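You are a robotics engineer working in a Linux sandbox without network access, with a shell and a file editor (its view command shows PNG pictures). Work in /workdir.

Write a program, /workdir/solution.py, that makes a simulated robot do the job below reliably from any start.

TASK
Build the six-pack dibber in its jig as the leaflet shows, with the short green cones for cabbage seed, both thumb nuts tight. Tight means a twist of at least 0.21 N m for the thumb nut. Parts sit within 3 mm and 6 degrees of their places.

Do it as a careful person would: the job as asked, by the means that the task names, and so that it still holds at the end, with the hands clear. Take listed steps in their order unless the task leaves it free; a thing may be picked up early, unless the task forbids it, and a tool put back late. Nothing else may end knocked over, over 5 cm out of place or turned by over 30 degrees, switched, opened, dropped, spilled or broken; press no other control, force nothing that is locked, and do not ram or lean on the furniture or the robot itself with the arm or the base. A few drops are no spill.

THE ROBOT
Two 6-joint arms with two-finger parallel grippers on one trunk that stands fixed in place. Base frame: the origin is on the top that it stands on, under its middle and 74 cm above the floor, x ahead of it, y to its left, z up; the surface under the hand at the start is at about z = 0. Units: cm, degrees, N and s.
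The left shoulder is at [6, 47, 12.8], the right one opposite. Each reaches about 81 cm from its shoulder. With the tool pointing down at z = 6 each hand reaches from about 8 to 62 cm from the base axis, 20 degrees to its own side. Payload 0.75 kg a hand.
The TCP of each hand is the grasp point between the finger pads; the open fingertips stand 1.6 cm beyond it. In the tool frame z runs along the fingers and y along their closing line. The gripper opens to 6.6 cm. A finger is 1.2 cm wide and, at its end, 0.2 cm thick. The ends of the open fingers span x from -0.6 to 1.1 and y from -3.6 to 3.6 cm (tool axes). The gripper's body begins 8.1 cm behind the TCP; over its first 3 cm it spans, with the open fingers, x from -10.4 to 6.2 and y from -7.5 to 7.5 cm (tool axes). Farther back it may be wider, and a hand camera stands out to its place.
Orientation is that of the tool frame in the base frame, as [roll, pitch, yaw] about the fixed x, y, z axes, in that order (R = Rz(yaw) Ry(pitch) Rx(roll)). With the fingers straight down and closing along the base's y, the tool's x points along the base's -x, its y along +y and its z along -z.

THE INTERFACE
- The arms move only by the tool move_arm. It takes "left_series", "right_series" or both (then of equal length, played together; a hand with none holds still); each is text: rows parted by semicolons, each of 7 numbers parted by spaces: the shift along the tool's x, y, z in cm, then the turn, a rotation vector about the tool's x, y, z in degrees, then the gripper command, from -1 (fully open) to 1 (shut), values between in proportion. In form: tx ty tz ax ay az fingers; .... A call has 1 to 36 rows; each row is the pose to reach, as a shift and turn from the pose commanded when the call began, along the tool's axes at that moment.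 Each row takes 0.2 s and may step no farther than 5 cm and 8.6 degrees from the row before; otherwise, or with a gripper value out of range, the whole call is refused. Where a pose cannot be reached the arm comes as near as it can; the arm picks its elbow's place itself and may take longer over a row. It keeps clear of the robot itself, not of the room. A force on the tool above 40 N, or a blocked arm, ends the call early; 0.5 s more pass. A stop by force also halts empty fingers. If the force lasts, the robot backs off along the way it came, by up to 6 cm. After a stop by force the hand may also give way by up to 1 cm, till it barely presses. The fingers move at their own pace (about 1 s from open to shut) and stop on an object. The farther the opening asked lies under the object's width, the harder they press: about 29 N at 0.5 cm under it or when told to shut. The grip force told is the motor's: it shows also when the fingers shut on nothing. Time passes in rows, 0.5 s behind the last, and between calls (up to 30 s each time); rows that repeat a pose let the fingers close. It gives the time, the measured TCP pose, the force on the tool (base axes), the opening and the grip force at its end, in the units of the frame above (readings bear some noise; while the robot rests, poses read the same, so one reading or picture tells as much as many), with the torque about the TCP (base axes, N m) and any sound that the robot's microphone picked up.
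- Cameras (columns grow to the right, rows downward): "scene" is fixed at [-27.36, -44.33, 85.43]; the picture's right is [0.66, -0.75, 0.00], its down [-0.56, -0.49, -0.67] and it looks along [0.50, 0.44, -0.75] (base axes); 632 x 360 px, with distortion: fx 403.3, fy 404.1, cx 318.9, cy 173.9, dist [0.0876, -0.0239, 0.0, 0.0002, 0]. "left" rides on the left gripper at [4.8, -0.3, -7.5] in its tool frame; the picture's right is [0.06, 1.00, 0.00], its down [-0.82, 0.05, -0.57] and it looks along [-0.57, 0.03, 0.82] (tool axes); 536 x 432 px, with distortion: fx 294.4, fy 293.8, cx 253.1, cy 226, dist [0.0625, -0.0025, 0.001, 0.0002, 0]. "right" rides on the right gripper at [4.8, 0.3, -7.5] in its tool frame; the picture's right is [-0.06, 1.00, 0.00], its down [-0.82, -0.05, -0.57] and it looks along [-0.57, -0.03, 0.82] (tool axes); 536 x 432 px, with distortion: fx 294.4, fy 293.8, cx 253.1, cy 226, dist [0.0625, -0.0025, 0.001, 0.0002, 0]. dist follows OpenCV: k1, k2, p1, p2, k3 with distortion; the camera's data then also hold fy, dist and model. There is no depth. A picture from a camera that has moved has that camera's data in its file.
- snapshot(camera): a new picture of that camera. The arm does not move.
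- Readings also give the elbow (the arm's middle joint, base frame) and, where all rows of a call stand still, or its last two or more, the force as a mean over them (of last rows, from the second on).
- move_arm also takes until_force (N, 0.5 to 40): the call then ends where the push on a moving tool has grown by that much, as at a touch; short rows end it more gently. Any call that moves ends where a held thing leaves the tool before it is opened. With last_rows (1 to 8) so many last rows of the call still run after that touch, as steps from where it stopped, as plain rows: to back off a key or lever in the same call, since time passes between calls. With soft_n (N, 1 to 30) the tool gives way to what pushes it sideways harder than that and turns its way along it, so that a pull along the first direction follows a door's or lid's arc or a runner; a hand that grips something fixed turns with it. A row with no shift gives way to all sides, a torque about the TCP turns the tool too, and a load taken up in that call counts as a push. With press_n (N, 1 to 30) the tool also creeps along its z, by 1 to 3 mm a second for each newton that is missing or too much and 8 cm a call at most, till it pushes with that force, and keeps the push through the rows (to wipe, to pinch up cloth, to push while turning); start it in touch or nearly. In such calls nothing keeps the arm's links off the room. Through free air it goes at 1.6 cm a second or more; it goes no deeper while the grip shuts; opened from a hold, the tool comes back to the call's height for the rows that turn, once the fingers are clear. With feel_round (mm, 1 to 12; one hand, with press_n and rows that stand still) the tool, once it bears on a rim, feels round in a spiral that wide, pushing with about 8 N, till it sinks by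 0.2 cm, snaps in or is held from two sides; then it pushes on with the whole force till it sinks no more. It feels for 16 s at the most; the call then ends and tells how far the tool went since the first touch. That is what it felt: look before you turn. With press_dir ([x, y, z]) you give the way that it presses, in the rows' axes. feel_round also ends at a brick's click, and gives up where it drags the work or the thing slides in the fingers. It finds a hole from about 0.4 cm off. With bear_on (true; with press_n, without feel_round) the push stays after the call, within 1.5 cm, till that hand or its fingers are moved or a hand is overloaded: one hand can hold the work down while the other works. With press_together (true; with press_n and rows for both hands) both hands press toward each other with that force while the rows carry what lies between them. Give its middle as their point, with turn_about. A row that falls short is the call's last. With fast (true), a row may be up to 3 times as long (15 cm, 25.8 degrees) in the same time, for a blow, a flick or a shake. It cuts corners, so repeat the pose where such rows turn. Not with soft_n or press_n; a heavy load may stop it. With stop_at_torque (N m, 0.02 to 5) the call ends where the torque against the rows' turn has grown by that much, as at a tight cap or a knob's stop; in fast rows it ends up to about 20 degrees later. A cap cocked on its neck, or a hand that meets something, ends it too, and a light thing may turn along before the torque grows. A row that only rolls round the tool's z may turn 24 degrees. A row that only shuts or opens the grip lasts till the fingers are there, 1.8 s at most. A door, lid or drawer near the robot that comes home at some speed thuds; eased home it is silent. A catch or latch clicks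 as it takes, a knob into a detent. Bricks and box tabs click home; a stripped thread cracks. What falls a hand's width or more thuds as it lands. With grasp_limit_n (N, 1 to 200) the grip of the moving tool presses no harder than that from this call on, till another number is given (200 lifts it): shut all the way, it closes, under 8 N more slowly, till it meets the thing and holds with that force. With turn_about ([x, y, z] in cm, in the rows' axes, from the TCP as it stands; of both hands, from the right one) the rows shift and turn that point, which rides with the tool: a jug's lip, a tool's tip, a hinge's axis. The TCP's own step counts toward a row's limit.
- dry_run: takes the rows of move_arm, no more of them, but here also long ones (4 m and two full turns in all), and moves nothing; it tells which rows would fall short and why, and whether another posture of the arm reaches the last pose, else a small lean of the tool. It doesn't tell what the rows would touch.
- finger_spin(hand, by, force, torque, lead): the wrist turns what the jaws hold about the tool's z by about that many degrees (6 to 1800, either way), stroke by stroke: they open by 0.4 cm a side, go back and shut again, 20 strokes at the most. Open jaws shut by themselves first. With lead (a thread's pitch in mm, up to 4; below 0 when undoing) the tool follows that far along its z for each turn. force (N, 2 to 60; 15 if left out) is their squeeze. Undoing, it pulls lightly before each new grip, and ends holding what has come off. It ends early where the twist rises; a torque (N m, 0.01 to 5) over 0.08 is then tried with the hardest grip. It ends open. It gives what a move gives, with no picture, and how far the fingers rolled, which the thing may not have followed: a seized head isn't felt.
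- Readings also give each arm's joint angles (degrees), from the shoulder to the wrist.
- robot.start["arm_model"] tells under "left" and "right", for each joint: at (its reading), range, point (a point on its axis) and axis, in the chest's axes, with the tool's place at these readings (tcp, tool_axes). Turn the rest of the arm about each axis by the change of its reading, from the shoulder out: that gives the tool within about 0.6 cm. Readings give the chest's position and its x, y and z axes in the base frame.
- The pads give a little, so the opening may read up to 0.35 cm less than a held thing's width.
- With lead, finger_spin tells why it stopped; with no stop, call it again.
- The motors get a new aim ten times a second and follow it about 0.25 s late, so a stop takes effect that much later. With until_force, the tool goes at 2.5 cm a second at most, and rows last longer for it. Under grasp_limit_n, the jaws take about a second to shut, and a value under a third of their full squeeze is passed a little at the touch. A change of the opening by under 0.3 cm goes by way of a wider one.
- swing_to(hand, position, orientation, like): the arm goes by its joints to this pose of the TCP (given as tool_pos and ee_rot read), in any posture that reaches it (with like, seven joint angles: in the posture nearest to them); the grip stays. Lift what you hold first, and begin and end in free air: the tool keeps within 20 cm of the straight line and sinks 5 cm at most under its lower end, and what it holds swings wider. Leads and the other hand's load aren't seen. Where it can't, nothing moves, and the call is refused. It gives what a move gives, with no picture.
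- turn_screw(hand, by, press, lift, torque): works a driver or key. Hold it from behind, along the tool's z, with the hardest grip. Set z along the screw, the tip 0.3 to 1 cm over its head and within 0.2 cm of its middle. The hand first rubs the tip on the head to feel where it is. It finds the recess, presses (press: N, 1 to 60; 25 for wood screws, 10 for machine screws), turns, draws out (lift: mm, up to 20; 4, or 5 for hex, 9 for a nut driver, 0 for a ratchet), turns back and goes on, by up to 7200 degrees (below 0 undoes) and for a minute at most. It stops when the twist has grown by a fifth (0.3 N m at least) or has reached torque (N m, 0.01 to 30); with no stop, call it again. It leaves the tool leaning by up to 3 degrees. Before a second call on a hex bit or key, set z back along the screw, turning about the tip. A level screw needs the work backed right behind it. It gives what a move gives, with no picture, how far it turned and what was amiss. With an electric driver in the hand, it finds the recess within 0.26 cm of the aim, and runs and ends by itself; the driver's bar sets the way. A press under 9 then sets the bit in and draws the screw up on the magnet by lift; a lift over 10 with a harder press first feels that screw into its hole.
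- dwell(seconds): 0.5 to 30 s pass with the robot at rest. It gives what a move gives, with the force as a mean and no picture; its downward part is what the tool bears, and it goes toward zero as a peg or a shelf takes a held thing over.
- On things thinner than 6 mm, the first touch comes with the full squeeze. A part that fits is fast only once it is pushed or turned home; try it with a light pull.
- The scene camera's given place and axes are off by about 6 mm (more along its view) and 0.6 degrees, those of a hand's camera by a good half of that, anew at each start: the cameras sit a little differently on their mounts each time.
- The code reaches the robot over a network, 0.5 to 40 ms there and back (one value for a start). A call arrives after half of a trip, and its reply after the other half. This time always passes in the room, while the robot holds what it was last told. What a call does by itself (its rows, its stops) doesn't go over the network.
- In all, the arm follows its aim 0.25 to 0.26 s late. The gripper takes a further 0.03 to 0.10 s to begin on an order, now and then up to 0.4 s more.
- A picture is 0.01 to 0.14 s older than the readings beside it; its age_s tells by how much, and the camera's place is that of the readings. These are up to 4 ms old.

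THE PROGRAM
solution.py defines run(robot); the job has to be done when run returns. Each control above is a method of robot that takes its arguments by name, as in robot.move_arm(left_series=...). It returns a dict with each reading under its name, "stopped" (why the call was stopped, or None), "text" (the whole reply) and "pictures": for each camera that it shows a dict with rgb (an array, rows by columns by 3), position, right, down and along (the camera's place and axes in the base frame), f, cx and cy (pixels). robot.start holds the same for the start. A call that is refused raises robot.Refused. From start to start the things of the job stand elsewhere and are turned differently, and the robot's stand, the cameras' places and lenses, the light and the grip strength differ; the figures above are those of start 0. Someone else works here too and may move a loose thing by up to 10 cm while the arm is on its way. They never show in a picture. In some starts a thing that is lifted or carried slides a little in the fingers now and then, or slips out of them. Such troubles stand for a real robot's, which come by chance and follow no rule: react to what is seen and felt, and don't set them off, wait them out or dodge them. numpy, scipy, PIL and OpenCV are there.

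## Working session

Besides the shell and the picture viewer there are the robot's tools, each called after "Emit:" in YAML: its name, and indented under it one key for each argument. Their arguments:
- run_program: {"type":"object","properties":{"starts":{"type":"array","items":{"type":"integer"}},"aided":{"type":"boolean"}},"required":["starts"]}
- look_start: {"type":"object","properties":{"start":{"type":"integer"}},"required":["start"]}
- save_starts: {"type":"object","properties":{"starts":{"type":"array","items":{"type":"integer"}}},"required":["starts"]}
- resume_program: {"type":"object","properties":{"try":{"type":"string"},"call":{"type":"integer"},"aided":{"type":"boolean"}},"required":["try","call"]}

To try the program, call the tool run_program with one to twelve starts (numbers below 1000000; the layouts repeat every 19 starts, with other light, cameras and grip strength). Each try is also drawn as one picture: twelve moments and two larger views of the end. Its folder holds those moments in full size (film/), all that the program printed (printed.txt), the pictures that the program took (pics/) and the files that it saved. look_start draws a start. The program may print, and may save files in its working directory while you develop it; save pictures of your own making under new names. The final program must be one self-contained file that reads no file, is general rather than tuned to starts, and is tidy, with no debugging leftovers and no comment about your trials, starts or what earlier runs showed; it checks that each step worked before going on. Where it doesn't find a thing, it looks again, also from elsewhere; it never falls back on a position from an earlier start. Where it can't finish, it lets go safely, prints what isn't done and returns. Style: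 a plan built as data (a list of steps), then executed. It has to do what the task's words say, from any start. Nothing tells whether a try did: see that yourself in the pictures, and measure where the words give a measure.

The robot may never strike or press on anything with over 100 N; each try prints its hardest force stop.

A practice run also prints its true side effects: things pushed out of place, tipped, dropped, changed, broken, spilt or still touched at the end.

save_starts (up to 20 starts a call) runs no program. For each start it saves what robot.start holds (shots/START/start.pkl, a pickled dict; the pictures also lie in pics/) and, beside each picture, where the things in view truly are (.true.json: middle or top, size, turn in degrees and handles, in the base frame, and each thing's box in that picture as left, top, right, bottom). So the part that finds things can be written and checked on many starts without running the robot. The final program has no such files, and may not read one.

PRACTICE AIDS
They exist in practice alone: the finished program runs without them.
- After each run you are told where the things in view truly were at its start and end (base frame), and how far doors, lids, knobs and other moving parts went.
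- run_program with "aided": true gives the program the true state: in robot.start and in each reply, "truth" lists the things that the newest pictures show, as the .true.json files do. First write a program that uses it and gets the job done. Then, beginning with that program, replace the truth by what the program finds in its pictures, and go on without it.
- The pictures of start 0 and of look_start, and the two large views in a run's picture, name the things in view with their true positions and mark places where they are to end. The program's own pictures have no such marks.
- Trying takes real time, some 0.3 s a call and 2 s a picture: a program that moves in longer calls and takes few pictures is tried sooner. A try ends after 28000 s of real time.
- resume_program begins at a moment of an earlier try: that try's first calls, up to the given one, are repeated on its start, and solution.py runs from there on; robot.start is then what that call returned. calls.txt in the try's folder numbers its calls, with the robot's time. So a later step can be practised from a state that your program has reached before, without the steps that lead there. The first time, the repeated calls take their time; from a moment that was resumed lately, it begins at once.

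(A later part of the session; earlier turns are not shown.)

```bash
cd /workdir && wc -l src/*.py && ls runs | tail -20
```

```text
  204 src/10_geom.py
  205 src/20_view.py
  119 src/30_arm.py
  113 src/40_things.py
  175 src/45_parts.py
   81 src/50_routes.py
   96 src/55_grasps.py
  165 src/70_job.py
  245 src/80_fit.py
  130 src/90_plan.py
 1533 total
012_start0
013_start0
014_start0
015_start0
016_start0
017_start0
018_start0
019_start0
020_start0
021_start0
022_start1
022_start13
022_start14
022_start2
022_start3
022_start4
023_start20
023_start23
023_start32
023_start33
```

```bash
cd /workdir && cat src/10_geom.py src/20_view.py
```

```text
"""Builds the six-pack dibber in its jig: six short cones, keeper plate, two spacers, handle, two thumb nuts.

The hands survey the bench and calibrate themselves on the dibber plate. Then the steps of PLAN are carried out:
each part is measured in the hand camera, gripped, measured again in the grip, fitted and checked.
Units: cm, degrees, N. Poses are 4 x 4 matrices in the base frame; a part's origin is the middle of its underside.
"""
from collections import namedtuple

import cv2
import numpy as np
from scipy.ndimage import gaussian_filter1d
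from scipy.optimize import linear_sum_assignment
from scipy.spatial.transform import Rotation

# ---------------------------------------------------------------- geometry

UP = np.array([0.0, 0.0, 1.0])


def turn(axis, degrees):
    """Rotation matrices about the x (0), y (1) or z (2) axis."""
    angle = np.radians(degrees)
    j, k = (axis + 1) % 3, (axis + 2) % 3
    rot = np.zeros(np.shape(angle) + (3, 3))
    rot[..., axis, axis] = 1
    rot[..., j, j] = rot[..., k, k] = np.cos(angle)
    rot[..., k, j], rot[..., j, k] = np.sin(angle), -np.sin(angle)
    return rot


def frame(position=(0, 0, 0), rot=np.eye(3)):
    position = np.asarray(position, float)
    pose = np.zeros(np.broadcast_shapes(position.shape[:-1], rot.shape[:-2]) + (4, 4))
    pose[..., :3, :3], pose[..., :3, 3], pose[..., 3, 3] = rot, position, 1
    return pose


def inverse(pose):
    return np.linalg.inv(pose)


def apply(pose, points):
    return np.asarray(points, float) @ np.swapaxes(pose[..., :3, :3], -1, -2) + (
        pose[:3, 3] if pose.ndim == 2 else pose[..., None, :3, 3])


def from_row(row):
    """The pose of a shift and a rotation vector."""
    return frame(row[..., :3], Rotation.from_rotvec(row[..., 3:6], degrees=True).as_matrix())


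def to_row(pose):
    return np.concatenate([pose[..., :3, 3], Rotation.from_matrix(pose[..., :3, :3]).as_rotvec(degrees=True)], -1)


def shifted(pose, shift):
    return frame(shift) @ pose


def length(vectors):
    return np.linalg.norm(vectors, axis=-1)


def unit(vectors):
    return vectors / np.maximum(length(vectors), 1e-9)[..., None]


def angle_between(a, b):
    return np.degrees(np.arccos(np.clip(np.sum(unit(a) * unit(b), -1), -1, 1)))


def lean(pose):
    return angle_between(pose[..., :3, 2], UP)


def heading(vector):
    return np.degrees(np.arctan2(vector[..., 1], vector[..., 0]))


def ring(radius, z, centre=(0, 0), count=32):
    angle = np.linspace(0, 2 * np.pi, count, endpoint=False)
    return np.c_[centre[0] + radius * np.cos(angle), centre[1] + radius * np.sin(angle), np.full(count, z)]


def corners(half_x, half_y, *heights):
    return np.array([[x, y, z] for x in (-half_x, half_x) for y in (-half_y, half_y) for z in heights], float)


class Solid:
    """A box standing on the origin of its pose, with its upright edges rounded (so also a cylinder)."""

    def __init__(self, pose, half_x, half_y, height, rounding=0.0, alike=False):
        self.into = inverse(pose @ frame((0, 0, height / 2)))
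        self.half = np.array([half_x, half_y, height / 2])
        self.rounding, self.alike = rounding, alike

    def distance(self, points):
        d = np.abs(apply(self.into, points)) - self.half
        x, y = d[..., 0] + self.rounding, d[..., 1] + self.rounding
        flat = np.hypot(np.maximum(x, 0), np.maximum(y, 0)) + np.minimum(np.maximum(x, y), 0) - self.rounding
        return np.hypot(np.maximum(flat, 0), np.maximum(d[..., 2], 0)) + np.minimum(np.maximum(flat, d[..., 2]), 0)

    def hides(self, eye, points):
        """Whether the solid stands between the eye and each point; one that looks alike also hides it from behind."""
        start, rays = apply(self.into, eye), self.into[:3, :3] @ (points - eye).T + 1e-9
        a, b = (-self.half - start)[:, None] / rays, (self.half - start)[:, None] / rays
        enter, leave = np.maximum(np.minimum(a, b).max(0), 0), np.minimum(np.maximum(a, b).min(0), 9 if self.alike else 1)
        hidden = enter < leave
        if self.rounding and hidden.any():
            hidden[hidden] = self.distance(eye + (enter + leave)[hidden, None] / 2 * (points[hidden] - eye)) < 0
        return hidden


def cylinder(pose, radius, height):
    return Solid(pose, radius, radius, height, radius)


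# ---------------------------------------------------------------- the arms

UPPER_ARM, FOREARM, HAND, ELBOW_STRAIGHT = 30.594, 30.0, 19.98, 11.31
TOOL_AXES = np.array([[0.0, 0, 1], [0, 1, 0], [-1, 0, 0]])
POINTING_DOWN = np.diag([-1.0, 1, -1])
JOINT_LOW = np.array([-168, -95, 29, -120, 15, -168])
JOINT_HIGH = np.array([168, 64, 168, 120, 121, 168])
FINGER_OPEN, FINGERTIP = 6.6, 1.6


class Chain:
    """The kinematics of the right arm (side 1) or the left one (side -1), its shoulder shifted and tilted by an error."""

    def __init__(self, side, error=np.zeros(6)):
        self.side, self.base = side, frame((6.0, -47.0 * side, 12.8)) @ from_row(error)
        self.shoulder = self.base[:3, 3]

    def links(self, joints):
        """The elbow, the wrist and the tool's pose."""
        q = np.moveaxis(np.asarray(joints, float), -1, 0)
        swing = self.base[:3, :3] @ turn(2, self.side * q[0])
        elbow = self.shoulder + UPPER_ARM * (swing @ turn(1, q[1] + ELBOW_STRAIGHT - 90))[..., 0]
        forearm = swing @ turn(1, q[1] + q[2] - 90) @ turn(0, self.side * q[3])
        wrist = elbow + FOREARM * forearm[..., 0]
        rot = forearm @ turn(1, q[4]) @ turn(0, self.side * q[5]) @ TOOL_AXES
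        return elbow, wrist, frame(wrist + HAND * rot[..., 2], rot)

    def pose(self, joints):
        return self.links(joints)[-1]

    def joints(self, pose):
        """Elbow up and wrist bent down; out of reach the elbow comes out straight."""
        pose = inverse(self.base) @ pose
        wrist = pose[..., :3, 3] - HAND * pose[..., :3, 2]
        reach, swing = length(wrist), heading(wrist)
        bend = np.arccos(np.clip((reach ** 2 - UPPER_ARM ** 2 - FOREARM ** 2) / (2 * UPPER_ARM * FOREARM), -1, 1))
        rise = np.arcsin(wrist[..., 2] / reach) + np.arctan2(FOREARM * np.sin(bend), UPPER_ARM + FOREARM * np.cos(bend))
        lift, elbow = 90 - ELBOW_STRAIGHT - np.degrees(rise), np.degrees(bend) + ELBOW_STRAIGHT
        m = np.swapaxes(turn(2, swing) @ turn(1, lift + elbow - 90), -1, -2) @ pose[..., :3, :3] @ TOOL_AXES.T
        roll, spin = np.arctan2(m[..., 1, 0], -m[..., 2, 0]), np.arctan2(m[..., 0, 1], m[..., 0, 2])
        return np.stack([self.side * swing, lift, elbow, self.side * np.degrees(roll),
                         np.degrees(np.arccos(np.clip(m[..., 0, 0], -1, 1))), self.side * np.degrees(spin)], -1)

    def sag(self, joints):
        """By how much each joint's aim has to lead for the weight that it bears."""
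        elbow, wrist, tool = self.links(joints)
        tcp, outward = tool[..., :3, 3], unit((wrist - self.shoulder) * (1, 1, 0))
        out = [np.sum((point - self.shoulder) * outward, -1) / 100 for point in (elbow, wrist, tcp)]
        lead = np.zeros(np.shape(joints))
        lead[..., 1] = -2.02 * out[0] - 0.25 * out[1] - 1.21 * out[2]
        lead[..., 2] = 0.95 * (out[1] - out[0]) - 2.38 * (out[2] - out[0])
        lead[..., 3] = 0.025 * self.side * np.sum(np.cross(tcp - wrist, UP) * unit(wrist - elbow), -1)
        return lead

    def spheres(self, joints, in_hand):
        """The centres and radii of the spheres in the tool frame, of the forearm and of the upper arm."""
        elbow, wrist, tool = self.links(joints)
        steps = np.linspace(0, 1, 6)[:, None]
        forearm = wrist[..., None, :] + steps * (elbow - wrist)[..., None, :]
        upper_arm = elbow[..., None, :] + steps[1:3] * (self.shoulder - elbow)[..., None, :]
        return np.concatenate([apply(tool, in_hand[:, :3]), forearm, upper_arm], -2), np.r_[in_hand[:, 3], [4.5] * 8]


def within_limits(joints):
    return ((joints > JOINT_LOW) & (joints < JOINT_HIGH)).all(-1)


def finger_section(z):
    """The span in x, the gap to the gripping plane and the thickness of a finger at a z of the tool."""
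    levels = (-8.1, -5.2, -2.3, 0.0, FINGERTIP)
    return [np.interp(z, levels, values) for values in ((-2.5, -2.5, -1.55, -0.8, -0.25), (2.7, 2.7, 1.9, 1.3, 0.85),
                                                        (0.4, 0.4, 0.0, 0.0, 0.0), (2.5, 2.7, 2.1, 1.0, 0.2))]


def hand_spheres(opening):
    """Rows of x, y, z and radius that fill the gripper, in the tool frame."""
    spheres = []
    for z in (1.45, 1.1, 0.65, 0.1, -0.6, -1.5, -2.6, -3.9, -5.2, -6.8):
        back, front, gap, thickness = finger_section(z)
        radius = thickness / 2
        spheres += [(x, sign * (opening / 2 + gap + radius), z, radius)
                    for sign in (-1, 1) for x in np.linspace(back + 0.8 * radius, front - 0.8 * radius, 3)]
    spheres += [(x, y, -9.5, 1.6) for x in (-0.2, 1.0) for y in np.linspace(-6.3, 6.3, 8)]
    spheres += [(5.0, 0, -8.3, 1.15), (3.4, 0, -9.2, 1.2), (-3.8, 0, -12, 2.2)]
    spheres += [(x, y, z, 1.7) for x in (-10.2, -7.4) for y in (-1.4, 1.4) for z in (-11, -12.8)]
    spheres += [(0, 0, z, 3.7) for z in (-12, -15, -18, -21)]
    return np.array(spheres)


# ---------------------------------------------------------------- seeing

Contour = namedtuple("Contour", "role points shade")
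Contour.__doc__ = "The outline of a convex 'body', or of a 'face' or 'hole' on top; the thing has more of the shade."
Trace = namedtuple("Trace", "view points lines owners sought")
Trace.__doc__ = "Points of a thing, the lines in a view on which they were seen, their contours, and the number sought of each."


def camera_pose(picture):
    u, _, v = np.linalg.svd(np.c_[picture["right"], picture["down"], picture["along"]])
    return frame(picture["position"], u @ v)


def ramp(values, zero, one):
    return np.clip((values - zero) / (one - zero), 0, 1)


SHADES = {
    "light": lambda green, blue, level: 2.5 * level,
    "dark": lambda green, blue, level: 2 * ramp(green + blue, 0.03, 0.2) - level,
    "white": lambda green, blue, level: 3 * (level + blue),
    "paper": lambda green, blue, level: ramp(level, 0.05, 0.2) * ramp(blue, -0.15, -0.08),
    "green": lambda green, blue, level: ramp(green, 0.2, 0.42) * ramp(blue, 0.05, -0.12),
    "blue": lambda green, blue, level: ramp(blue, 0.15, 0.33) * ramp(green, 0.1, 0.25),
    "brown": lambda green, blue, level: ramp(green, -0.06, -0.14) * ramp(level, 0.05, -0.1) * ramp(green, -0.5, -0.4),
    "wood": lambda green, blue, level: ramp(blue, -0.08, -0.2) * ramp(green, 0.05, -0.05),
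    "black": lambda green, blue, level: ramp(level, -0.35, -0.65) * ramp(green + blue, 0.06, 0.18) * ramp(green, 0.4, 0.28),
    "grey": lambda green, blue, level: ramp(green + blue, 0.06, 0.16) * ramp(level, -0.25, 0.05) * ramp(green, 0.3, 0.2),
}


class View:
    """An undistorted picture of a hand camera. Its pose follows the arm's calibration."""

    def __init__(self, arm, picture):
        self.arm = arm
        self.reading = arm.nominal.joints(camera_pose(picture) @ inverse(arm.nominal_mount))
        self.lens = np.array([[picture["f"], 0, picture["cx"]], [0, picture["fy"], picture["cy"]], [0, 0, 1]])
        self.size = np.array(picture["rgb"].shape[1::-1])
        source = cv2.initUndistortRectifyMap(self.lens, np.array(picture["dist"], float), None, self.lens,
                                             tuple(self.size), cv2.CV_32FC1)
        self.rgb = cv2.remap(picture["rgb"], *source, cv2.INTER_CUBIC)
        self.clear = ((np.dstack(source) > 2) & (np.dstack(source) < self.size - 3)).all(-1).astype(np.uint8)
        rim = 0.4 if arm.mount is arm.nominal_mount else 0.15
        for sign in (-1, 1):
            finger = [(x, sign * (arm.opening / 2 + y), z) for z in (-5.2, -2.3, 0, FINGERTIP + rim)
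                      for back, front, gap, thickness in [finger_section(z)]
                      for x in (back - rim, front + rim) for y in (gap - rim, gap + thickness + rim)]
            cv2.fillConvexPoly(self.clear, cv2.convexHull(self.pixels(finger, arm.mount).astype(np.int32)), 0)

    @property
    def camera(self):
        return self.arm.chain.pose(self.reading + self.arm.offsets) @ self.arm.mount

    def pixels(self, points, camera):
        seen = apply(inverse(camera), points) @ self.lens.T
        return np.where(seen[..., 2:] > 0.5, seen[..., :2] / np.maximum(seen[..., 2:], 0.5), -1e4)

    def shows(self, points, camera, solids=()):
        """Whether the points are in the picture, behind neither a finger nor one of the solids."""
        column, row = np.clip(self.pixels(points, camera).round().astype(int), 0, self.size - 1).T
        shown = self.clear[row, column] > 0
        if solids and shown.any():
            inside = points[shown]
            shown[shown] = ~np.any([solid.hides(camera[:3, 3], inside) for solid in solids], 0)
        return shown

    def colours(self, pixels):
        """The colours at a two-dimensional array of pixels."""
        return cv2.remap(self.rgb, pixels.astype(np.float32), None, cv2.INTER_CUBIC).astype(np.float32)

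    def shade(self, name, colours):
        """How much the colours have of a shade, judged against the bench's colour."""
        red, green, blue = np.moveaxis(np.log((np.maximum(colours, 0) + 4) / (self.arm.bench_colour + 4)), -1, 0)
        return SHADES[name](green - red, blue - green, (red + green + blue) / 3)

    def trace(self, contours, pose, reach, solids=(), camera=None):
        """Seeks the edges of a thing within so many pixels of where they would be at the pose."""
        camera = self.camera if camera is None else camera
        steps = np.arange(-reach - 2, reach + 2.01, 0.5)
        points, lines, owners, sought = [np.zeros((0, 3))], [np.zeros((0, 3))], [], np.zeros(len(contours))
        for index, contour, local, normals in self.outlines(contours, inverse(pose) @ camera):
            shown = self.shows(apply(pose, local), camera, solids)
            if not shown.any():
                continue
            local, normals = local[shown], normals[shown] * (-1 if contour.role == "hole" else 1)
            pixels = self.pixels(apply(pose, local), camera)
            colours = gaussian_filter1d(self.colours(pixels[:, None] + steps[:, None] * normals[:, None]), 1, axis=1)
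            shade = self.shade(contour.shade, colours)
            slope = length(colours[:, 5:-3] - colours[:, 3:-5]) / self.arm.bench_colour.mean()
            score = slope * np.clip(2 * (shade[:, :-8] - shade[:, 8:]), 0, 1) / (1 + (steps[4:-4] / reach) ** 2)
            best = score[:, 1:-1].argmax(1) + 1
            before, peak, after = (slope[np.arange(len(best)), best + k] for k in (-1, 0, 1))
            fine = np.clip(0.5 * (before - after) / np.minimum(before - 2 * peak + after, -1e-6), -1.5, 1.5)
            found = score[np.arange(len(best)), best] > 0.02
            offsets = np.sum(pixels * normals, -1) + steps[best + 4] + 0.5 * fine
            points.append(local[found])
            lines.append(np.c_[normals, -offsets][found] @ self.lens)
            owners += [index] * found.sum()
            sought[index] = len(local)
        return Trace(self, np.concatenate(points), np.concatenate(lines), np.array(owners, int), sought)

    def outlines(self, contours, camera):
        """Each contour that faces the camera, points along it, and the outward directions there in the picture."""
        outlines = []
        for index, contour in enumerate(contours):
            pixels = self.pixels(contour.points, camera)
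            turned_away = contour.role != "body" and unit(camera[:3, 3] - contour.points.mean(0))[2] < 0.25
            if turned_away or (pixels == -1e4).any():
                continue
            hull = cv2.convexHull(pixels.astype(np.float32), returnPoints=False)[:, 0]
            points, sides = contour.points[hull], pixels[np.roll(hull, -1)] - pixels[hull]
            ends = np.r_[0, np.cumsum(length(sides))]
            count = int(np.clip(ends[-1] / 3, 12, 250))
            side, part = np.divmod(np.interp((np.arange(count) + 0.5) * ends[-1] / count, ends, np.arange(len(ends))), 1)
            side = side.astype(int)
            along = points[side] + part[:, None] * (np.roll(points, -1, 0) - points)[side]
            outlines.append((index, contour, along, self.pixels(along, camera), unit(sides[side, ::-1] * (1, -1))))
        for index, contour, along, pixels, normals in outlines:
            free = np.ones(len(along), bool)
            for _, other, _, rim, outward in outlines:
                if other is not contour and other.role == contour.role == "body":
                    free &= (pixels @ outward.T - np.sum(rim * outward, -1)).max(1) > 0.5
            yield index, contour, along[free], normals[free]


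def misses(trace, pose, camera):
    """By how many pixels the traced points lie beside their lines."""
    seen = apply(inverse(camera) @ pose, trace.points)
    return np.sum(seen * trace.lines, -1) / seen[:, 2]


def solve(errors, start, traces, noise):
    """Robust Gauss-Newton; the unknowns are in units of their doubt, and one view counts as 25 edge points."""
    share = np.concatenate([np.full(len(t.points), min(1, 25 / max(len(t.points), 1))) for t in traces])
    x = np.array(start, float)
    for spread in (8 * noise, 4 * noise, 2 * noise, 1.5 * noise, 1.5 * noise):
        error = errors(x)
        slopes = np.array([errors(x + step) - error for step in 1e-4 * np.eye(len(x))]) / 1e-4
        weighted = slopes * share / (noise ** 2 * (1 + (error / spread) ** 2))
        x -= np.linalg.solve(weighted @ slopes.T + np.eye(len(x)), weighted @ error + x)
    return x


def fit(views, contours, guess, doubt, solids=(), reaches=(7, 4, 2, 2)):
    """Moves a thing onto its edges. Returns its pose, the share of its outline that fits, and the traces."""
    cameras, x, pose = [view.camera for view in views], np.zeros(6), guess

    def errors(y):
        moved = guess @ from_row(y * doubt)
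        return np.concatenate([misses(trace, moved, camera) for trace, camera in zip(traces, cameras)])

    for reach in reaches:
        traces = [view.trace(contours, pose, reach, solids, camera) for view, camera in zip(views, cameras)]
        x = solve(errors, x, traces, 0.2 * reach)
        pose = guess @ from_row(x * doubt)
    fitting = counted = 0
    for trace, camera in zip(traces, cameras):
        close = abs(misses(trace, pose, camera)) < np.maximum(1, 20 / length(apply(pose, trace.points) - camera[:3, 3]))
        weights = 40 / np.maximum(trace.sought, 40)
        fitting, counted = fitting + weights[trace.owners[close]].sum(), counted + weights @ trace.sought
    return pose, fitting / max(counted, 20), traces


class Chart:
    """A level grid over the bench on which views are merged and searched."""

    def __init__(self, low, high, cell=0.25):
        self.cell = cell
        self.grid = np.stack(np.meshgrid(*(np.arange(a, b, cell) for a, b in zip(low, high)), indexing="ij"), -1)

    def merge(self, views, shade, z, solids=()):
        """The mean of a shade over the views at a height, and how well each cell is seen."""
        points = np.dstack([self.grid, np.full(self.grid.shape[:2], z)])
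        total, weights = np.zeros(points.shape[:2]), np.zeros(points.shape[:2])
        for view in views:
            camera = view.camera
            shown = view.shows(points.reshape(-1, 3), camera, solids).reshape(weights.shape)
            distance = length(points[shown] - camera[:3, 3])
            weight = ((camera[2, 3] - z) / distance) ** 3 * np.minimum(35 / distance, 1.3) ** 2
            total[shown] += weight * view.shade(shade, view.colours(view.pixels(points, camera))[shown])
            weights[shown] += weight
        return total / np.maximum(weights, 0.05), weights

    def match(self, image, pattern, radius, yaws):
        """Per cell the best answer to a pattern (a weight for each x and y of a thing), and its yaw."""
        steps = self.cell * np.arange(-round(radius / self.cell), round(radius / self.cell) + 1)
        offsets = np.stack(np.meshgrid(steps, steps, indexing="ij"), -1)
        answers = []
        for yaw in yaws:
            kernel = pattern(*np.moveaxis(offsets @ turn(2, yaw)[:2, :2], -1, 0)).astype(float)
            kernel /= np.where(kernel > 0, kernel[kernel > 0].sum(), max(-kernel[kernel < 0].sum(), 1))
            answers.append(cv2.filter2D(image, cv2.CV_32F, kernel, borderType=cv2.BORDER_CONSTANT))
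        return np.max(answers, 0), np.asarray(yaws)[np.argmax(answers, 0)]

    def peaks(self, score, yaw, least, apart, most):
        """The best cells as (score, x, y, yaw)."""
        score, found = score.copy(), []
        while len(found) < most and score.max() > least:
            cell = np.unravel_index(score.argmax(), score.shape)
            found.append((score[cell], *self.grid[cell], yaw[cell]))
            score[length(self.grid - self.grid[cell]) < apart] = -1
        return found
```

```bash
cd /workdir && cat src/30_arm.py
```

```text
# ---------------------------------------------------------------- moving

FRICTION = np.array([0.05, 0.68, 0.43, 0.15, 0.23, 0.15])
TRAVEL_STEP, APPROACH_STEP, FITTING_STEP = 3.0, 1.0, 0.4


class Setback(Exception):
    """A step did not work out; it may be tried again."""


class Arm:
    """One arm in true coordinates: its readings are corrected by the joints' offsets, its aim for sag and friction."""

    def __init__(self, robot, name):
        self.robot, self.name = robot, name
        self.chain = self.nominal = Chain(1 if name == "right" else -1)
        self.offsets, self.slack, self.bias = np.zeros(6), np.zeros(6), np.zeros(6)
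        self.asked_opening, self.aim, self.aim_known = FINGER_OPEN, None, False
        self.take(robot.start)
        picture = robot.start["pictures"][name]
        self.mount = self.nominal_mount = inverse(self.nominal.pose(self.reading)) @ camera_pose(picture)
        self.bench_colour = np.median(picture["rgb"][:150].reshape(-1, 3), 0)
        self.guess_aim()

    @property
    def joints(self):
        return self.reading + self.offsets

    @property
    def pose(self):
        return self.chain.pose(self.joints)

    def take(self, reply):
        rot = Rotation.from_euler("xyz", reply[self.name + "_ee_rot"], degrees=True).as_matrix()
        self.reading = self.nominal.joints(frame(reply[self.name + "_tool_pos"], rot))
        self.opening, self.twist = reply[self.name + "_width"], -rot[:, 2] @ reply[self.name + "_wrist_torque"]
        return reply

    def guess_aim(self):
        """After a stop or a control that moves by itself, the aim is known only from where the arm is."""
        self.aim, self.aim_known = self.reading + self.chain.sag(self.joints) + self.slack + self.bias, False

    def reset_aim(self):
        """In free air: makes the robot's aim the one that is reckoned with here."""
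        if not self.aim_known:
            pose = self.nominal.pose(self.aim)
            angles = Rotation.from_matrix(pose[:3, :3]).as_euler("xyz", degrees=True)
            self.take(self.robot.swing_to(hand=self.name, position=pose[:3, 3].tolist(), orientation=angles.tolist(),
                                          like=np.insert(self.aim, 2, 0).tolist()))
            self.aim_known = True

    def send(self, aims, **options):
        rows = to_row(inverse(self.nominal.pose(self.aim)) @ self.nominal.pose(aims))
        fingers = 1 - 2 * self.asked_opening / FINGER_OPEN
        series = ";".join(" ".join(f"{value:.4f}" for value in (*row, fingers)) for row in rows)
        reply = self.take(self.robot.move_arm(**{self.name + "_series": series}, **options))
        self.aim = aims[-1]
        if not reply["stopped"] and "out of reach" in reply["text"]:
            reply["stopped"] = "the arm fell short"
        if reply["stopped"]:
            self.guess_aim()
        return reply

    def follow(self, waypoints, step=TRAVEL_STEP, touching=False, **options):
        """Goes through joint waypoints by at most so many cm a row. Returns why it was stopped, or None."""
        knots = np.vstack([self.joints, waypoints])
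        path = np.vstack([knots[:1]] + [np.linspace(a, b, 21)[1:] for a, b in zip(knots, knots[1:])])
        poses = self.chain.pose(path)
        moves = to_row(inverse(poses[:-1]) @ poses[1:])
        rows = np.r_[0, np.cumsum(np.maximum(length(moves[:, :3]) / step, length(moves[:, 3:]) / 6.5) + 1e-9)]
        marks = np.linspace(0, rows[-1], int(rows[-1]) + 2)[1:]
        marks = np.r_[marks[:-1], rows[-1] - 0.3 * marks[0], rows[-1], rows[-1]]
        path = np.array([np.interp(marks, rows, joint) for joint in path.T]).T
        aims, previous = [self.aim], knots[0]
        for joints, lead in zip(path, self.chain.sag(path)):
            self.slack = np.clip(self.slack + 10 * (joints - previous), -FRICTION, FRICTION)
            aim, previous = joints - self.offsets + lead + self.slack + self.bias, joints
            move = to_row(inverse(self.nominal.pose(aims[-1])) @ self.nominal.pose(aim))
            aims += list(np.linspace(aims[-1], aim, int(max(length(move[:3]) / 4.6, length(move[3:]) / 8)) + 2)[1:])
        for part in np.array_split(aims[1:], (len(aims) + 34) // 36):
            stopped = self.send(part, **options)["stopped"]
            if stopped:
                return stopped
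        if not touching:
            self.bias += 0.45 * np.clip(path[-1] - self.joints, -1, 1)
        return None

    def line(self, goal, step=APPROACH_STEP, **options):
        """Moves the tool straight to a pose."""
        start = self.pose
        move = to_row(inverse(start) @ goal)
        parts = np.linspace(0, 1, int(length(move[:3]) + length(move[3:]) / 5) + 2)[1:, None]
        return self.follow(self.chain.joints(start @ from_row(parts * move)), step, **options)

    def settle(self, goal, tolerance, point=(0, 0, FINGERTIP)):
        """Corrects till a point of the tool is where the goal has it; its height counts half."""
        for _ in range(10):
            if length((apply(self.pose, point) - apply(goal, point)) * (1, 1, 0.5)) < tolerance:
                return
            if self.line(goal):
                raise Setback("the hand met something")
            tolerance *= 1.08

    def set_fingers(self, opening):
        self.asked_opening = float(np.clip(opening, 0, FINGER_OPEN))
        self.send(np.array([self.aim, self.aim]))

    def mean_twist(self):
        """The torque against the tool's roll, over a few readings."""
        twists = [self.twist]
        for _ in range(3):
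            self.send(self.aim[None])
            twists.append(self.twist)
        return np.mean(twists)

    def look(self):
        return View(self, self.robot.snapshot(camera=self.name)["pictures"][self.name])
```

```bash
cd /workdir && cat src/40_things.py src/45_parts.py
```

```text
# ---------------------------------------------------------------- the jig and what stands about

PLATE_TOP, STUD_TOP = 5.7, 14.8
HOLES = [(x, y) for y in (-2.05, 2.05) for x in (0, -4.1, 4.1)]
STUDS = [(-7.4, 0), (7.4, 0)]
PLATE_CONTOURS = [Contour("face", corners(9, 4.25, PLATE_TOP), "white")] + [
    Contour("hole", ring(0.745, PLATE_TOP, hole), "white") for hole in HOLES]
LEAFLET_FACE = frame(rot=turn(0, 63))
LEAFLET_CONTOURS = [Contour("body", apply(LEAFLET_FACE, corners(21, 14.85, 0) + (0, 14.85, 0)), "paper")]
BLOCK_TOP = 6.2
BLOCK_HOLES = [(x, y) for x in (-6.9, -2.3, 2.3, 6.9) for y in (-2.3, 2.3)]
BLOCK_CONTOURS = [Contour("body", corners(9.5, 5, 0, BLOCK_TOP), "wood")] + [
    Contour("hole", ring(0.75, BLOCK_TOP, hole), "light") for hole in BLOCK_HOLES]
ROBOT_SOLIDS = [cylinder(frame(), 5, 4), cylinder(frame(), 4, 10), cylinder(frame((0, 0, 8), turn(1, -14.6)), 2.6, 55)] + [
    solid for foot in (frame((6, -47, 0)), frame((6, 47, 0)))
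    for solid in (cylinder(foot, 10.5, 0.5), cylinder(foot, 6.5, 14), Solid(foot @ frame((-10, 0, 0)), 9, 6.5, 6))]
KEPT_FREE = [cylinder(frame((6, y, 0)), 10.9, 8.7) for y in (-47, 47)]
UNSEEN_SOLIDS = [Solid(frame((30, 0, 0)), 60, 60, 13), Solid(frame((60, 0, 0)), 24, 38, 26)]


def stud_solids(jig):
    return [cylinder(jig @ frame((*stud, PLATE_TOP)), 0.4, STUD_TOP - PLATE_TOP) for stud in STUDS]


def jig_solids(jig):
    return [Solid(jig, 13.5, 6.5, 1), Solid(jig @ frame((0, 0, 4.5)), 9, 4.25, 1.2), *stud_solids(jig),
            *(Solid(jig @ frame((x, 0, 0)), 2, 5.4, 5.5) for x in (-8.3, 8.3))]


def leaflet_solids(leaflet):
    return [Solid(leaflet @ LEAFLET_FACE @ frame((0, 14.85, -8)), 21.3, 15.2, 8.2)]


def on_bench(x, y, yaw):
    return frame((x, y, 0), turn(2, yaw))


def box_pattern(half_x, half_y, border):
    """Counts a rectangle for and a border around it against."""
    return lambda x, y: 2 * ((abs(x) < half_x) & (abs(y) < half_y)) - (
        (abs(x) < half_x + border) & (abs(y) < half_y + border))


def plate_pattern(x, y):
    to_hole = np.min([np.hypot(x - hole[0], y - hole[1]) for hole in HOLES], 0)
    return box_pattern(8.5, 4, 0)(x, y) * (to_hole > 1.1) - (to_hole < 0.6)


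def leaflet_pattern(x, y):
    """The lower margin of the sheet, seen from the bench in front of it."""
    return 2 * ((abs(x) < 21) & (y > 0) & (y < 2.5)) - ((abs(x) < 25) & (abs(y) < 2.5))


def find_plate(view, like=None):
    """The jig's pose as one view has it, and its trace; None if the plate does not show."""
    chart = Chart((0, -32), (62, 32))
    score, yaw = chart.match(chart.merge([view], "paper", PLATE_TOP)[0], plate_pattern, 10, np.arange(0, 180, 6))
    for _, x, y, yaw in chart.peaks(score, yaw, 0.45, 3, 3):
        guess = on_bench(x, y, yaw)
        if like is not None and guess[:3, 0] @ like[:3, 0] < 0:
            guess = on_bench(x, y, yaw + 180)
        pose, share, (trace,) = fit([view], PLATE_CONTOURS, guess, np.repeat((3, 6), 3), reaches=(7, 5, 3, 2, 2))
        if share > 0.7 and trace.sought.sum() > 150:
            return pose, trace
    return None


def calibrate(arms, traces, jig):
    """Fits each arm's joint offsets, shoulder and camera mount, and the jig's pose, to all the traces of the plate."""
    doubt = np.r_[5, 5, 8, np.tile(np.repeat((3, 0.4, 0, 0.35, 0.4), (6, 5, 1, 3, 3)), 2)]
    traces = [trace for arm in arms for trace in traces if trace.view.arm is arm]
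    readings = [np.array([t.view.reading for t in traces if t.view.arm is arm]).reshape(-1, 6) for arm in arms]
    owner = np.repeat(np.arange(len(traces)), [len(trace.points) for trace in traces])
    points = np.concatenate([np.c_[trace.points, np.ones(len(trace.points))] for trace in traces])
    lines = np.concatenate([trace.lines for trace in traces])

    def errors(x):
        values = x * doubt
        cameras = np.concatenate([
            Chain(arm.nominal.side, own[6:12]).pose(reading + own[:6]) @ arm.nominal_mount @ from_row(own[12:])
            for arm, reading, own in zip(arms, readings, values[3:].reshape(2, -1))])
        seen = np.einsum("nij,nj->ni", (inverse(cameras) @ jig @ on_bench(*values[:3]))[owner, :3], points)
        return np.sum(seen * lines, -1) / seen[:, 2]

    x = np.zeros(len(doubt))
    for noise in (6, 0.6):
        x = solve(errors, x, traces, noise)
    for arm, own in zip(arms, (x * doubt)[3:].reshape(2, -1)):
        arm.offsets, arm.chain = own[:6], Chain(arm.nominal.side, own[6:12])
        arm.mount = arm.nominal_mount @ from_row(own[12:])
    return jig @ on_bench(*(x * doubt)[:3]), np.median(abs(errors(x)))


def find_leaflet(views, solids):
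    chart = Chart((5, -60), (100, 60), 0.5)
    score, yaw = chart.match(chart.merge(views, "paper", 0.5, solids)[0], leaflet_pattern, 26, np.arange(-150, -29, 3))
    for _, x, y, yaw in chart.peaks(score, yaw, 0.3, 5, 1):
        return fit(views, LEAFLET_CONTOURS, on_bench(x, y, yaw), (2, 2, 0, 0, 0, 3), solids, (12, 7, 4))[0]
    return None


def find_block(views, solids, jig):
    chart = Chart((-15, -60), (75, 60), 0.5)
    wood = chart.merge(views, "wood", BLOCK_TOP, solids)[0]
    score, yaw = chart.match(wood, box_pattern(9.5, 5, 2), 14, np.arange(0, 180, 4))
    score[length(chart.grid - jig[:2, 3]) < 12] = 0
    for _, x, y, yaw in chart.peaks(score, yaw, 0.3, 5, 12):
        pose, share, _ = fit(views, BLOCK_CONTOURS, on_bench(x, y, yaw), (1, 1, 0, 0, 0, 4), solids)
        if share > 0.35:
            return pose
    return None


# ---------------------------------------------------------------- the parts

Grip = namedtuple("Grip", "tool width tilt cost seats")
Grip.__doc__ = "The tool's pose in the part's frame, and whether the part can be fitted from there."
Sign = namedtuple("Sign", "z pattern yaws least postures")
Sign.__doc__ = "How a part shows on a chart at a height, the least answer that counts, and its poses about that spot."


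def grips(spots, width, overshoot, tilts, seats, easy_tilt=30):
    """Grips with the fingertips so far beyond a spot, tilted about their closing line but reaching no lower."""
    holds = []
    for spot in spots:
        for tilt in tilts:
            rise = max(0, 0.55 * abs(np.sin(np.radians(tilt))) - overshoot * (1 - np.cos(np.radians(tilt))))
            tool = frame(spot + rise * UP, turn(1, tilt) @ POINTING_DOWN) @ frame((-0.3, 0, overshoot - FINGERTIP))
            holds.append(Grip(tool, width, tilt, (tilt / easy_tilt) ** 2 + (spot[0] / 3) ** 2, abs(tilt) <= seats))
    return holds


def disc_pattern(hole, radius, border):
    return lambda x, y: 2 * ((np.hypot(x, y) < radius) & (np.hypot(x, y) >= hole)) - (np.hypot(x, y) < radius + border)


class Kind:
    """A kind of part. Its pieces are (half x, half y, bottom, top); round kinds turn freely about their z."""

    def __init__(self, name, count, shade, is_round, pieces, contours, signs, holds, rests=(frame(),)):
        self.name, self.count, self.shade, self.is_round = name, count, shade, is_round
        self.pieces, self.contours, self.signs, self.grips, self.rests = pieces, contours, signs, holds, rests
        self.height = max(piece[3] for piece in pieces)
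        self.turns = frame(rot=turn(2, np.arange(0, 360, 15 if is_round else 180)))
        self.skin = np.concatenate([ring(x, z, count=8) if is_round else corners(x, y, z)
                                    for x, y, *ends in pieces for z in ends])

    def spheres(self):
        """Rows of x, y, z and radius that about cover the part."""
        x, y = np.max(self.pieces, 0)[:2]
        radius = y if self.is_round else self.height / 2 + 0.2
        spots = [np.linspace(-max(half - radius, 0), max(half - radius, 0), int(np.ceil(half / radius - 1e-6)))
                 for half in (x, y, self.height / 2)]
        return np.array([(a, b, c + self.height / 2, radius) for a in spots[0] for b in spots[1] for c in spots[2]])

    def middle(self, pose):
        return apply(pose, (0, 0, self.height / 2))

    def fit(self, views, guess, doubt, solids=(), reaches=(7, 4, 2, 2)):
        """Fits the part, turning it about its middle. Returns its pose and the share of its outline that fits."""
        middle = frame((0, 0, self.height / 2))
        contours = [contour._replace(points=contour.points - middle[:3, 3]) for contour in self.contours]
        doubt = np.multiply(doubt, (1, 1, 1, 1, 1, not self.is_round))
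        pose, share, _ = fit(views, contours, guess @ middle, doubt, solids, reaches)
        return pose @ inverse(middle), share

    def locate(self, views, guess, shift, solids):
        """Fits a part that is at rest; one that stands on the bench comes out upright, one sunk into things fits ill."""
        pose, share = self.fit(views, guess, (shift, shift, shift, 6, 6, 4), solids) if lean(guess) > 0 else (guess, 0)
        if lean(pose) < 14 and abs(self.middle(pose)[2] - self.height / 2) < 0.6:
            guess = on_bench(*apply(pose, (0, 0, 0.8 * self.height))[:2], heading(pose[:3, 0]))
        if lean(guess) == 0:
            pose, share = self.fit(views, guess, (shift, shift, 0.04, 0, 0, 3), solids)
        skin = apply(pose, self.skin)
        sunk = min([skin[:, 2].min()] + [solid.distance(skin).min() for solid in solids]) < -0.6
        return levelled(pose) if self.is_round and lean(pose) > 0 else pose, 0 if sunk else share


def levelled(pose):
    """The same pose of a round thing, turned about its axis till its y is level."""
    return frame(pose[:3, 3], turn(2, heading(pose[:3, 2])) @ turn(1, lean(pose)))


def bar(name, shade, half_width, height, overshoot):
    contours = [Contour("body", corners(9, half_width, 0, height), shade)] + [
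        Contour("hole", ring(0.5, height, stud), "light") for stud in STUDS]
    sign = Sign(height, box_pattern(9, half_width, 1), np.arange(0, 180, 4), 0.3, frame([(0, 0, -height)]))
    spots = [(x, 0, height / 2) for x in (0, -2, 2, -4, 4)]
    return Kind(name, 1, shade, False, [(9, half_width, 0, height)], contours, [sign],
                grips(spots, 2 * half_width, overshoot, np.arange(-45, 46, 5), 35), [on_bench(0, 0, yaw) for yaw in (0, 90)])


FALLEN_CONE = np.array([frame(rot=turn(2, yaw) @ turn(1, tilt)) @ frame((0, 0, -z)) for z in (3.5, 2.7)
                        for tilt in (0, 20, 38, 51, 64, 76, 90, 110, 180) for yaw in range(0, 360, 15)])
CONE = Kind("short cone", 6, "green", True, [(1.05, 1.05, 3, 4), (0.7, 0.7, 1.5, 3), (0.3, 0.3, 0.4, 1.5)],
            [Contour("body", np.r_[ring(1.05, 3), ring(1.05, 4)], "green"),
             Contour("body", np.r_[ring(0.7, 3), ring(0.7, 1.7), ring(0.08, 0)], "green")],
            [Sign(z, disc_pattern(0, 1.0, 0), [0], 0.55, FALLEN_CONE) for z in (3.5, 2.3, 1.1, 6.6)],
            grips([(0, 0, 3.5)], 2.1, 0.6, np.arange(-75, 76, 5), 75)
            + grips([(0, 0, 2.2)], 1.4, 0.18, (-120, -105, -90, -75, 75, 90, 105, 120), 0),
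            [on_bench(0, 0, yaw) @ frame((-2.5, 0, 0.22), turn(1, 76)) for yaw in range(0, 360, 45)])
KEEPER = bar("keeper plate", "blue", 2.8, 1.2, 0.35)
HANDLE = bar("handle", "brown", 1.2, 2.0, 0.6)
SPACER = Kind("spacer", 2, "grey", True, [(1, 1, 0, 4)],
              [Contour("face", ring(1, 4), "light"), Contour("hole", ring(0.48, 4), "light")],
              [Sign(4, disc_pattern(0.45, 1, 0.5), [0], 0.3, frame([(0, 0, -4)]))],
              grips([(0, 0, 3)], 2.0, 0.9, np.arange(-60, 61, 5), 50))
NUT = Kind("thumb nut", 2, "black", True, [(1.6, 1.6, 0, 1.8)],
           [Contour("body", np.r_[ring(1.56, 0.65), ring(1.53, 1.75)], "dark"), Contour("hole", ring(0.39, 1.8), "light")],
           [Sign(1.3, disc_pattern(0, 1.5, 1.2), [0], 0.3, frame([(0, 0, -1.3)]))],
           grips([(0, 0, 0.9)], 3.2, 0.55, (-45, -35, -27, -20, -13, 0, 13, 20, 27, 35, 45), 20, 10))
KINDS = [CONE, KEEPER, SPACER, HANDLE, NUT]


class Part:
    def __init__(self, kind, pose):
        self.kind, self.pose, self.seat = kind, pose, None

    @property
    def middle(self):
        return self.kind.middle(self.pose)

    def solids(self, alike=False):
        return [Solid(self.pose @ frame((0, 0, bottom)), x, y, top - bottom, x * self.kind.is_round, alike)
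                for x, y, bottom, top in self.kind.pieces]

    def distance(self, point):
        return min(solid.distance(point) for solid in self.solids())


def fill(views, kind, poses, solids):
    """How much of the part's shade the views show where it would be at each pose."""
    points = apply(poses, (kind.skin - (0, 0, kind.height / 2)) * 0.85 + (0, 0, kind.height / 2))
    total = weights = 0
    for view in views:
        camera = view.camera
        shown = view.shows(points.reshape(-1, 3), camera, solids).reshape(points.shape[:2])
        total = total + shown * view.shade(kind.shade, view.colours(view.pixels(points, camera)))
        weights = weights + shown
    return (total / np.maximum(weights, 1)).mean(-1) - np.maximum(-points[..., 2].min(-1), 0)


def likeliest(views, kind, guesses, solids):
    """The few poses near the guesses that fill the part's shade best, by ever finer random search."""
    rng, middle = np.random.default_rng(0), frame((0, 0, kind.height / 2))
    for spread in (1.0, 0.7, 0.35):
        nudges = from_row(spread * rng.normal(0, (0.5, 0.5, 0.5, 10, 10, 0), (700, 6)))
        tries = guesses[np.arange(len(nudges)) % len(guesses)] @ middle @ nudges @ inverse(middle)
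        guesses = tries[np.argsort(-fill(views, kind, tries, solids))[:int(20 * spread)]]
    return guesses[:3]


def showing(views, spot, solids):
    """The nearest views that show a spot."""
    return sorted((view for view in views if view.shows(spot[None], view.camera, solids)[0]),
                  key=lambda view: length(view.camera[:3, 3] - spot))[:8]


def seek(views, kind, chart, solids, known):
    """The parts of a kind that the views show on a chart, other than the known parts; the surest first."""
    peaks, found = [], []
    for sign in kind.signs:
        image = chart.merge(views, kind.shade, sign.z, solids)[0]
        score, yaw = chart.match(image, sign.pattern, 3 if kind.is_round else 11, sign.yaws)
        peaks += [(*peak, sign) for peak in chart.peaks(score, yaw, sign.least, 1.8, kind.count + 3)]
    for score, x, y, yaw, sign in sorted(peaks, key=lambda peak: -peak[0]):
        spot, sure = np.array([x, y, sign.z]), known + [part for _, share, part in found if share > 0.7]
        about = [solid for solid in solids if solid.distance(spot) < 25]
        if any(part.distance(spot) < 1 for part in sure) or any(solid.distance(spot) < 0 for solid in about):
            continue
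        near = showing(views, spot, about)
        if len(near) < 2:
            continue
        guesses = frame(spot, turn(2, yaw)) @ sign.postures
        fits = [kind.locate(near, guesses[0], 0.5, about)]
        if fits[0][1] < 0.7 and len(guesses) > 1:
            fits += [kind.locate(near, guess, 0.4, about) for guess in likeliest(near, kind, guesses, about)]
        pose, share = max(fits, key=lambda result: result[1])
        DEBUG and print(kind.name, round(score, 2), spot, len(near), round(share, 2), kind.middle(pose), lean(pose).round())
        if share > 0.45:
            found.append((share + score / 2 + 0.03 * len(near) + 0.25 * (lean(pose) == 0), share, Part(kind, pose)))
    parts = []
    for _, _, part in sorted(found, key=lambda entry: -entry[0]):
        if all(other.distance(part.middle) > 0.6 for other in known + parts):
            parts.append(part)
    return parts
```

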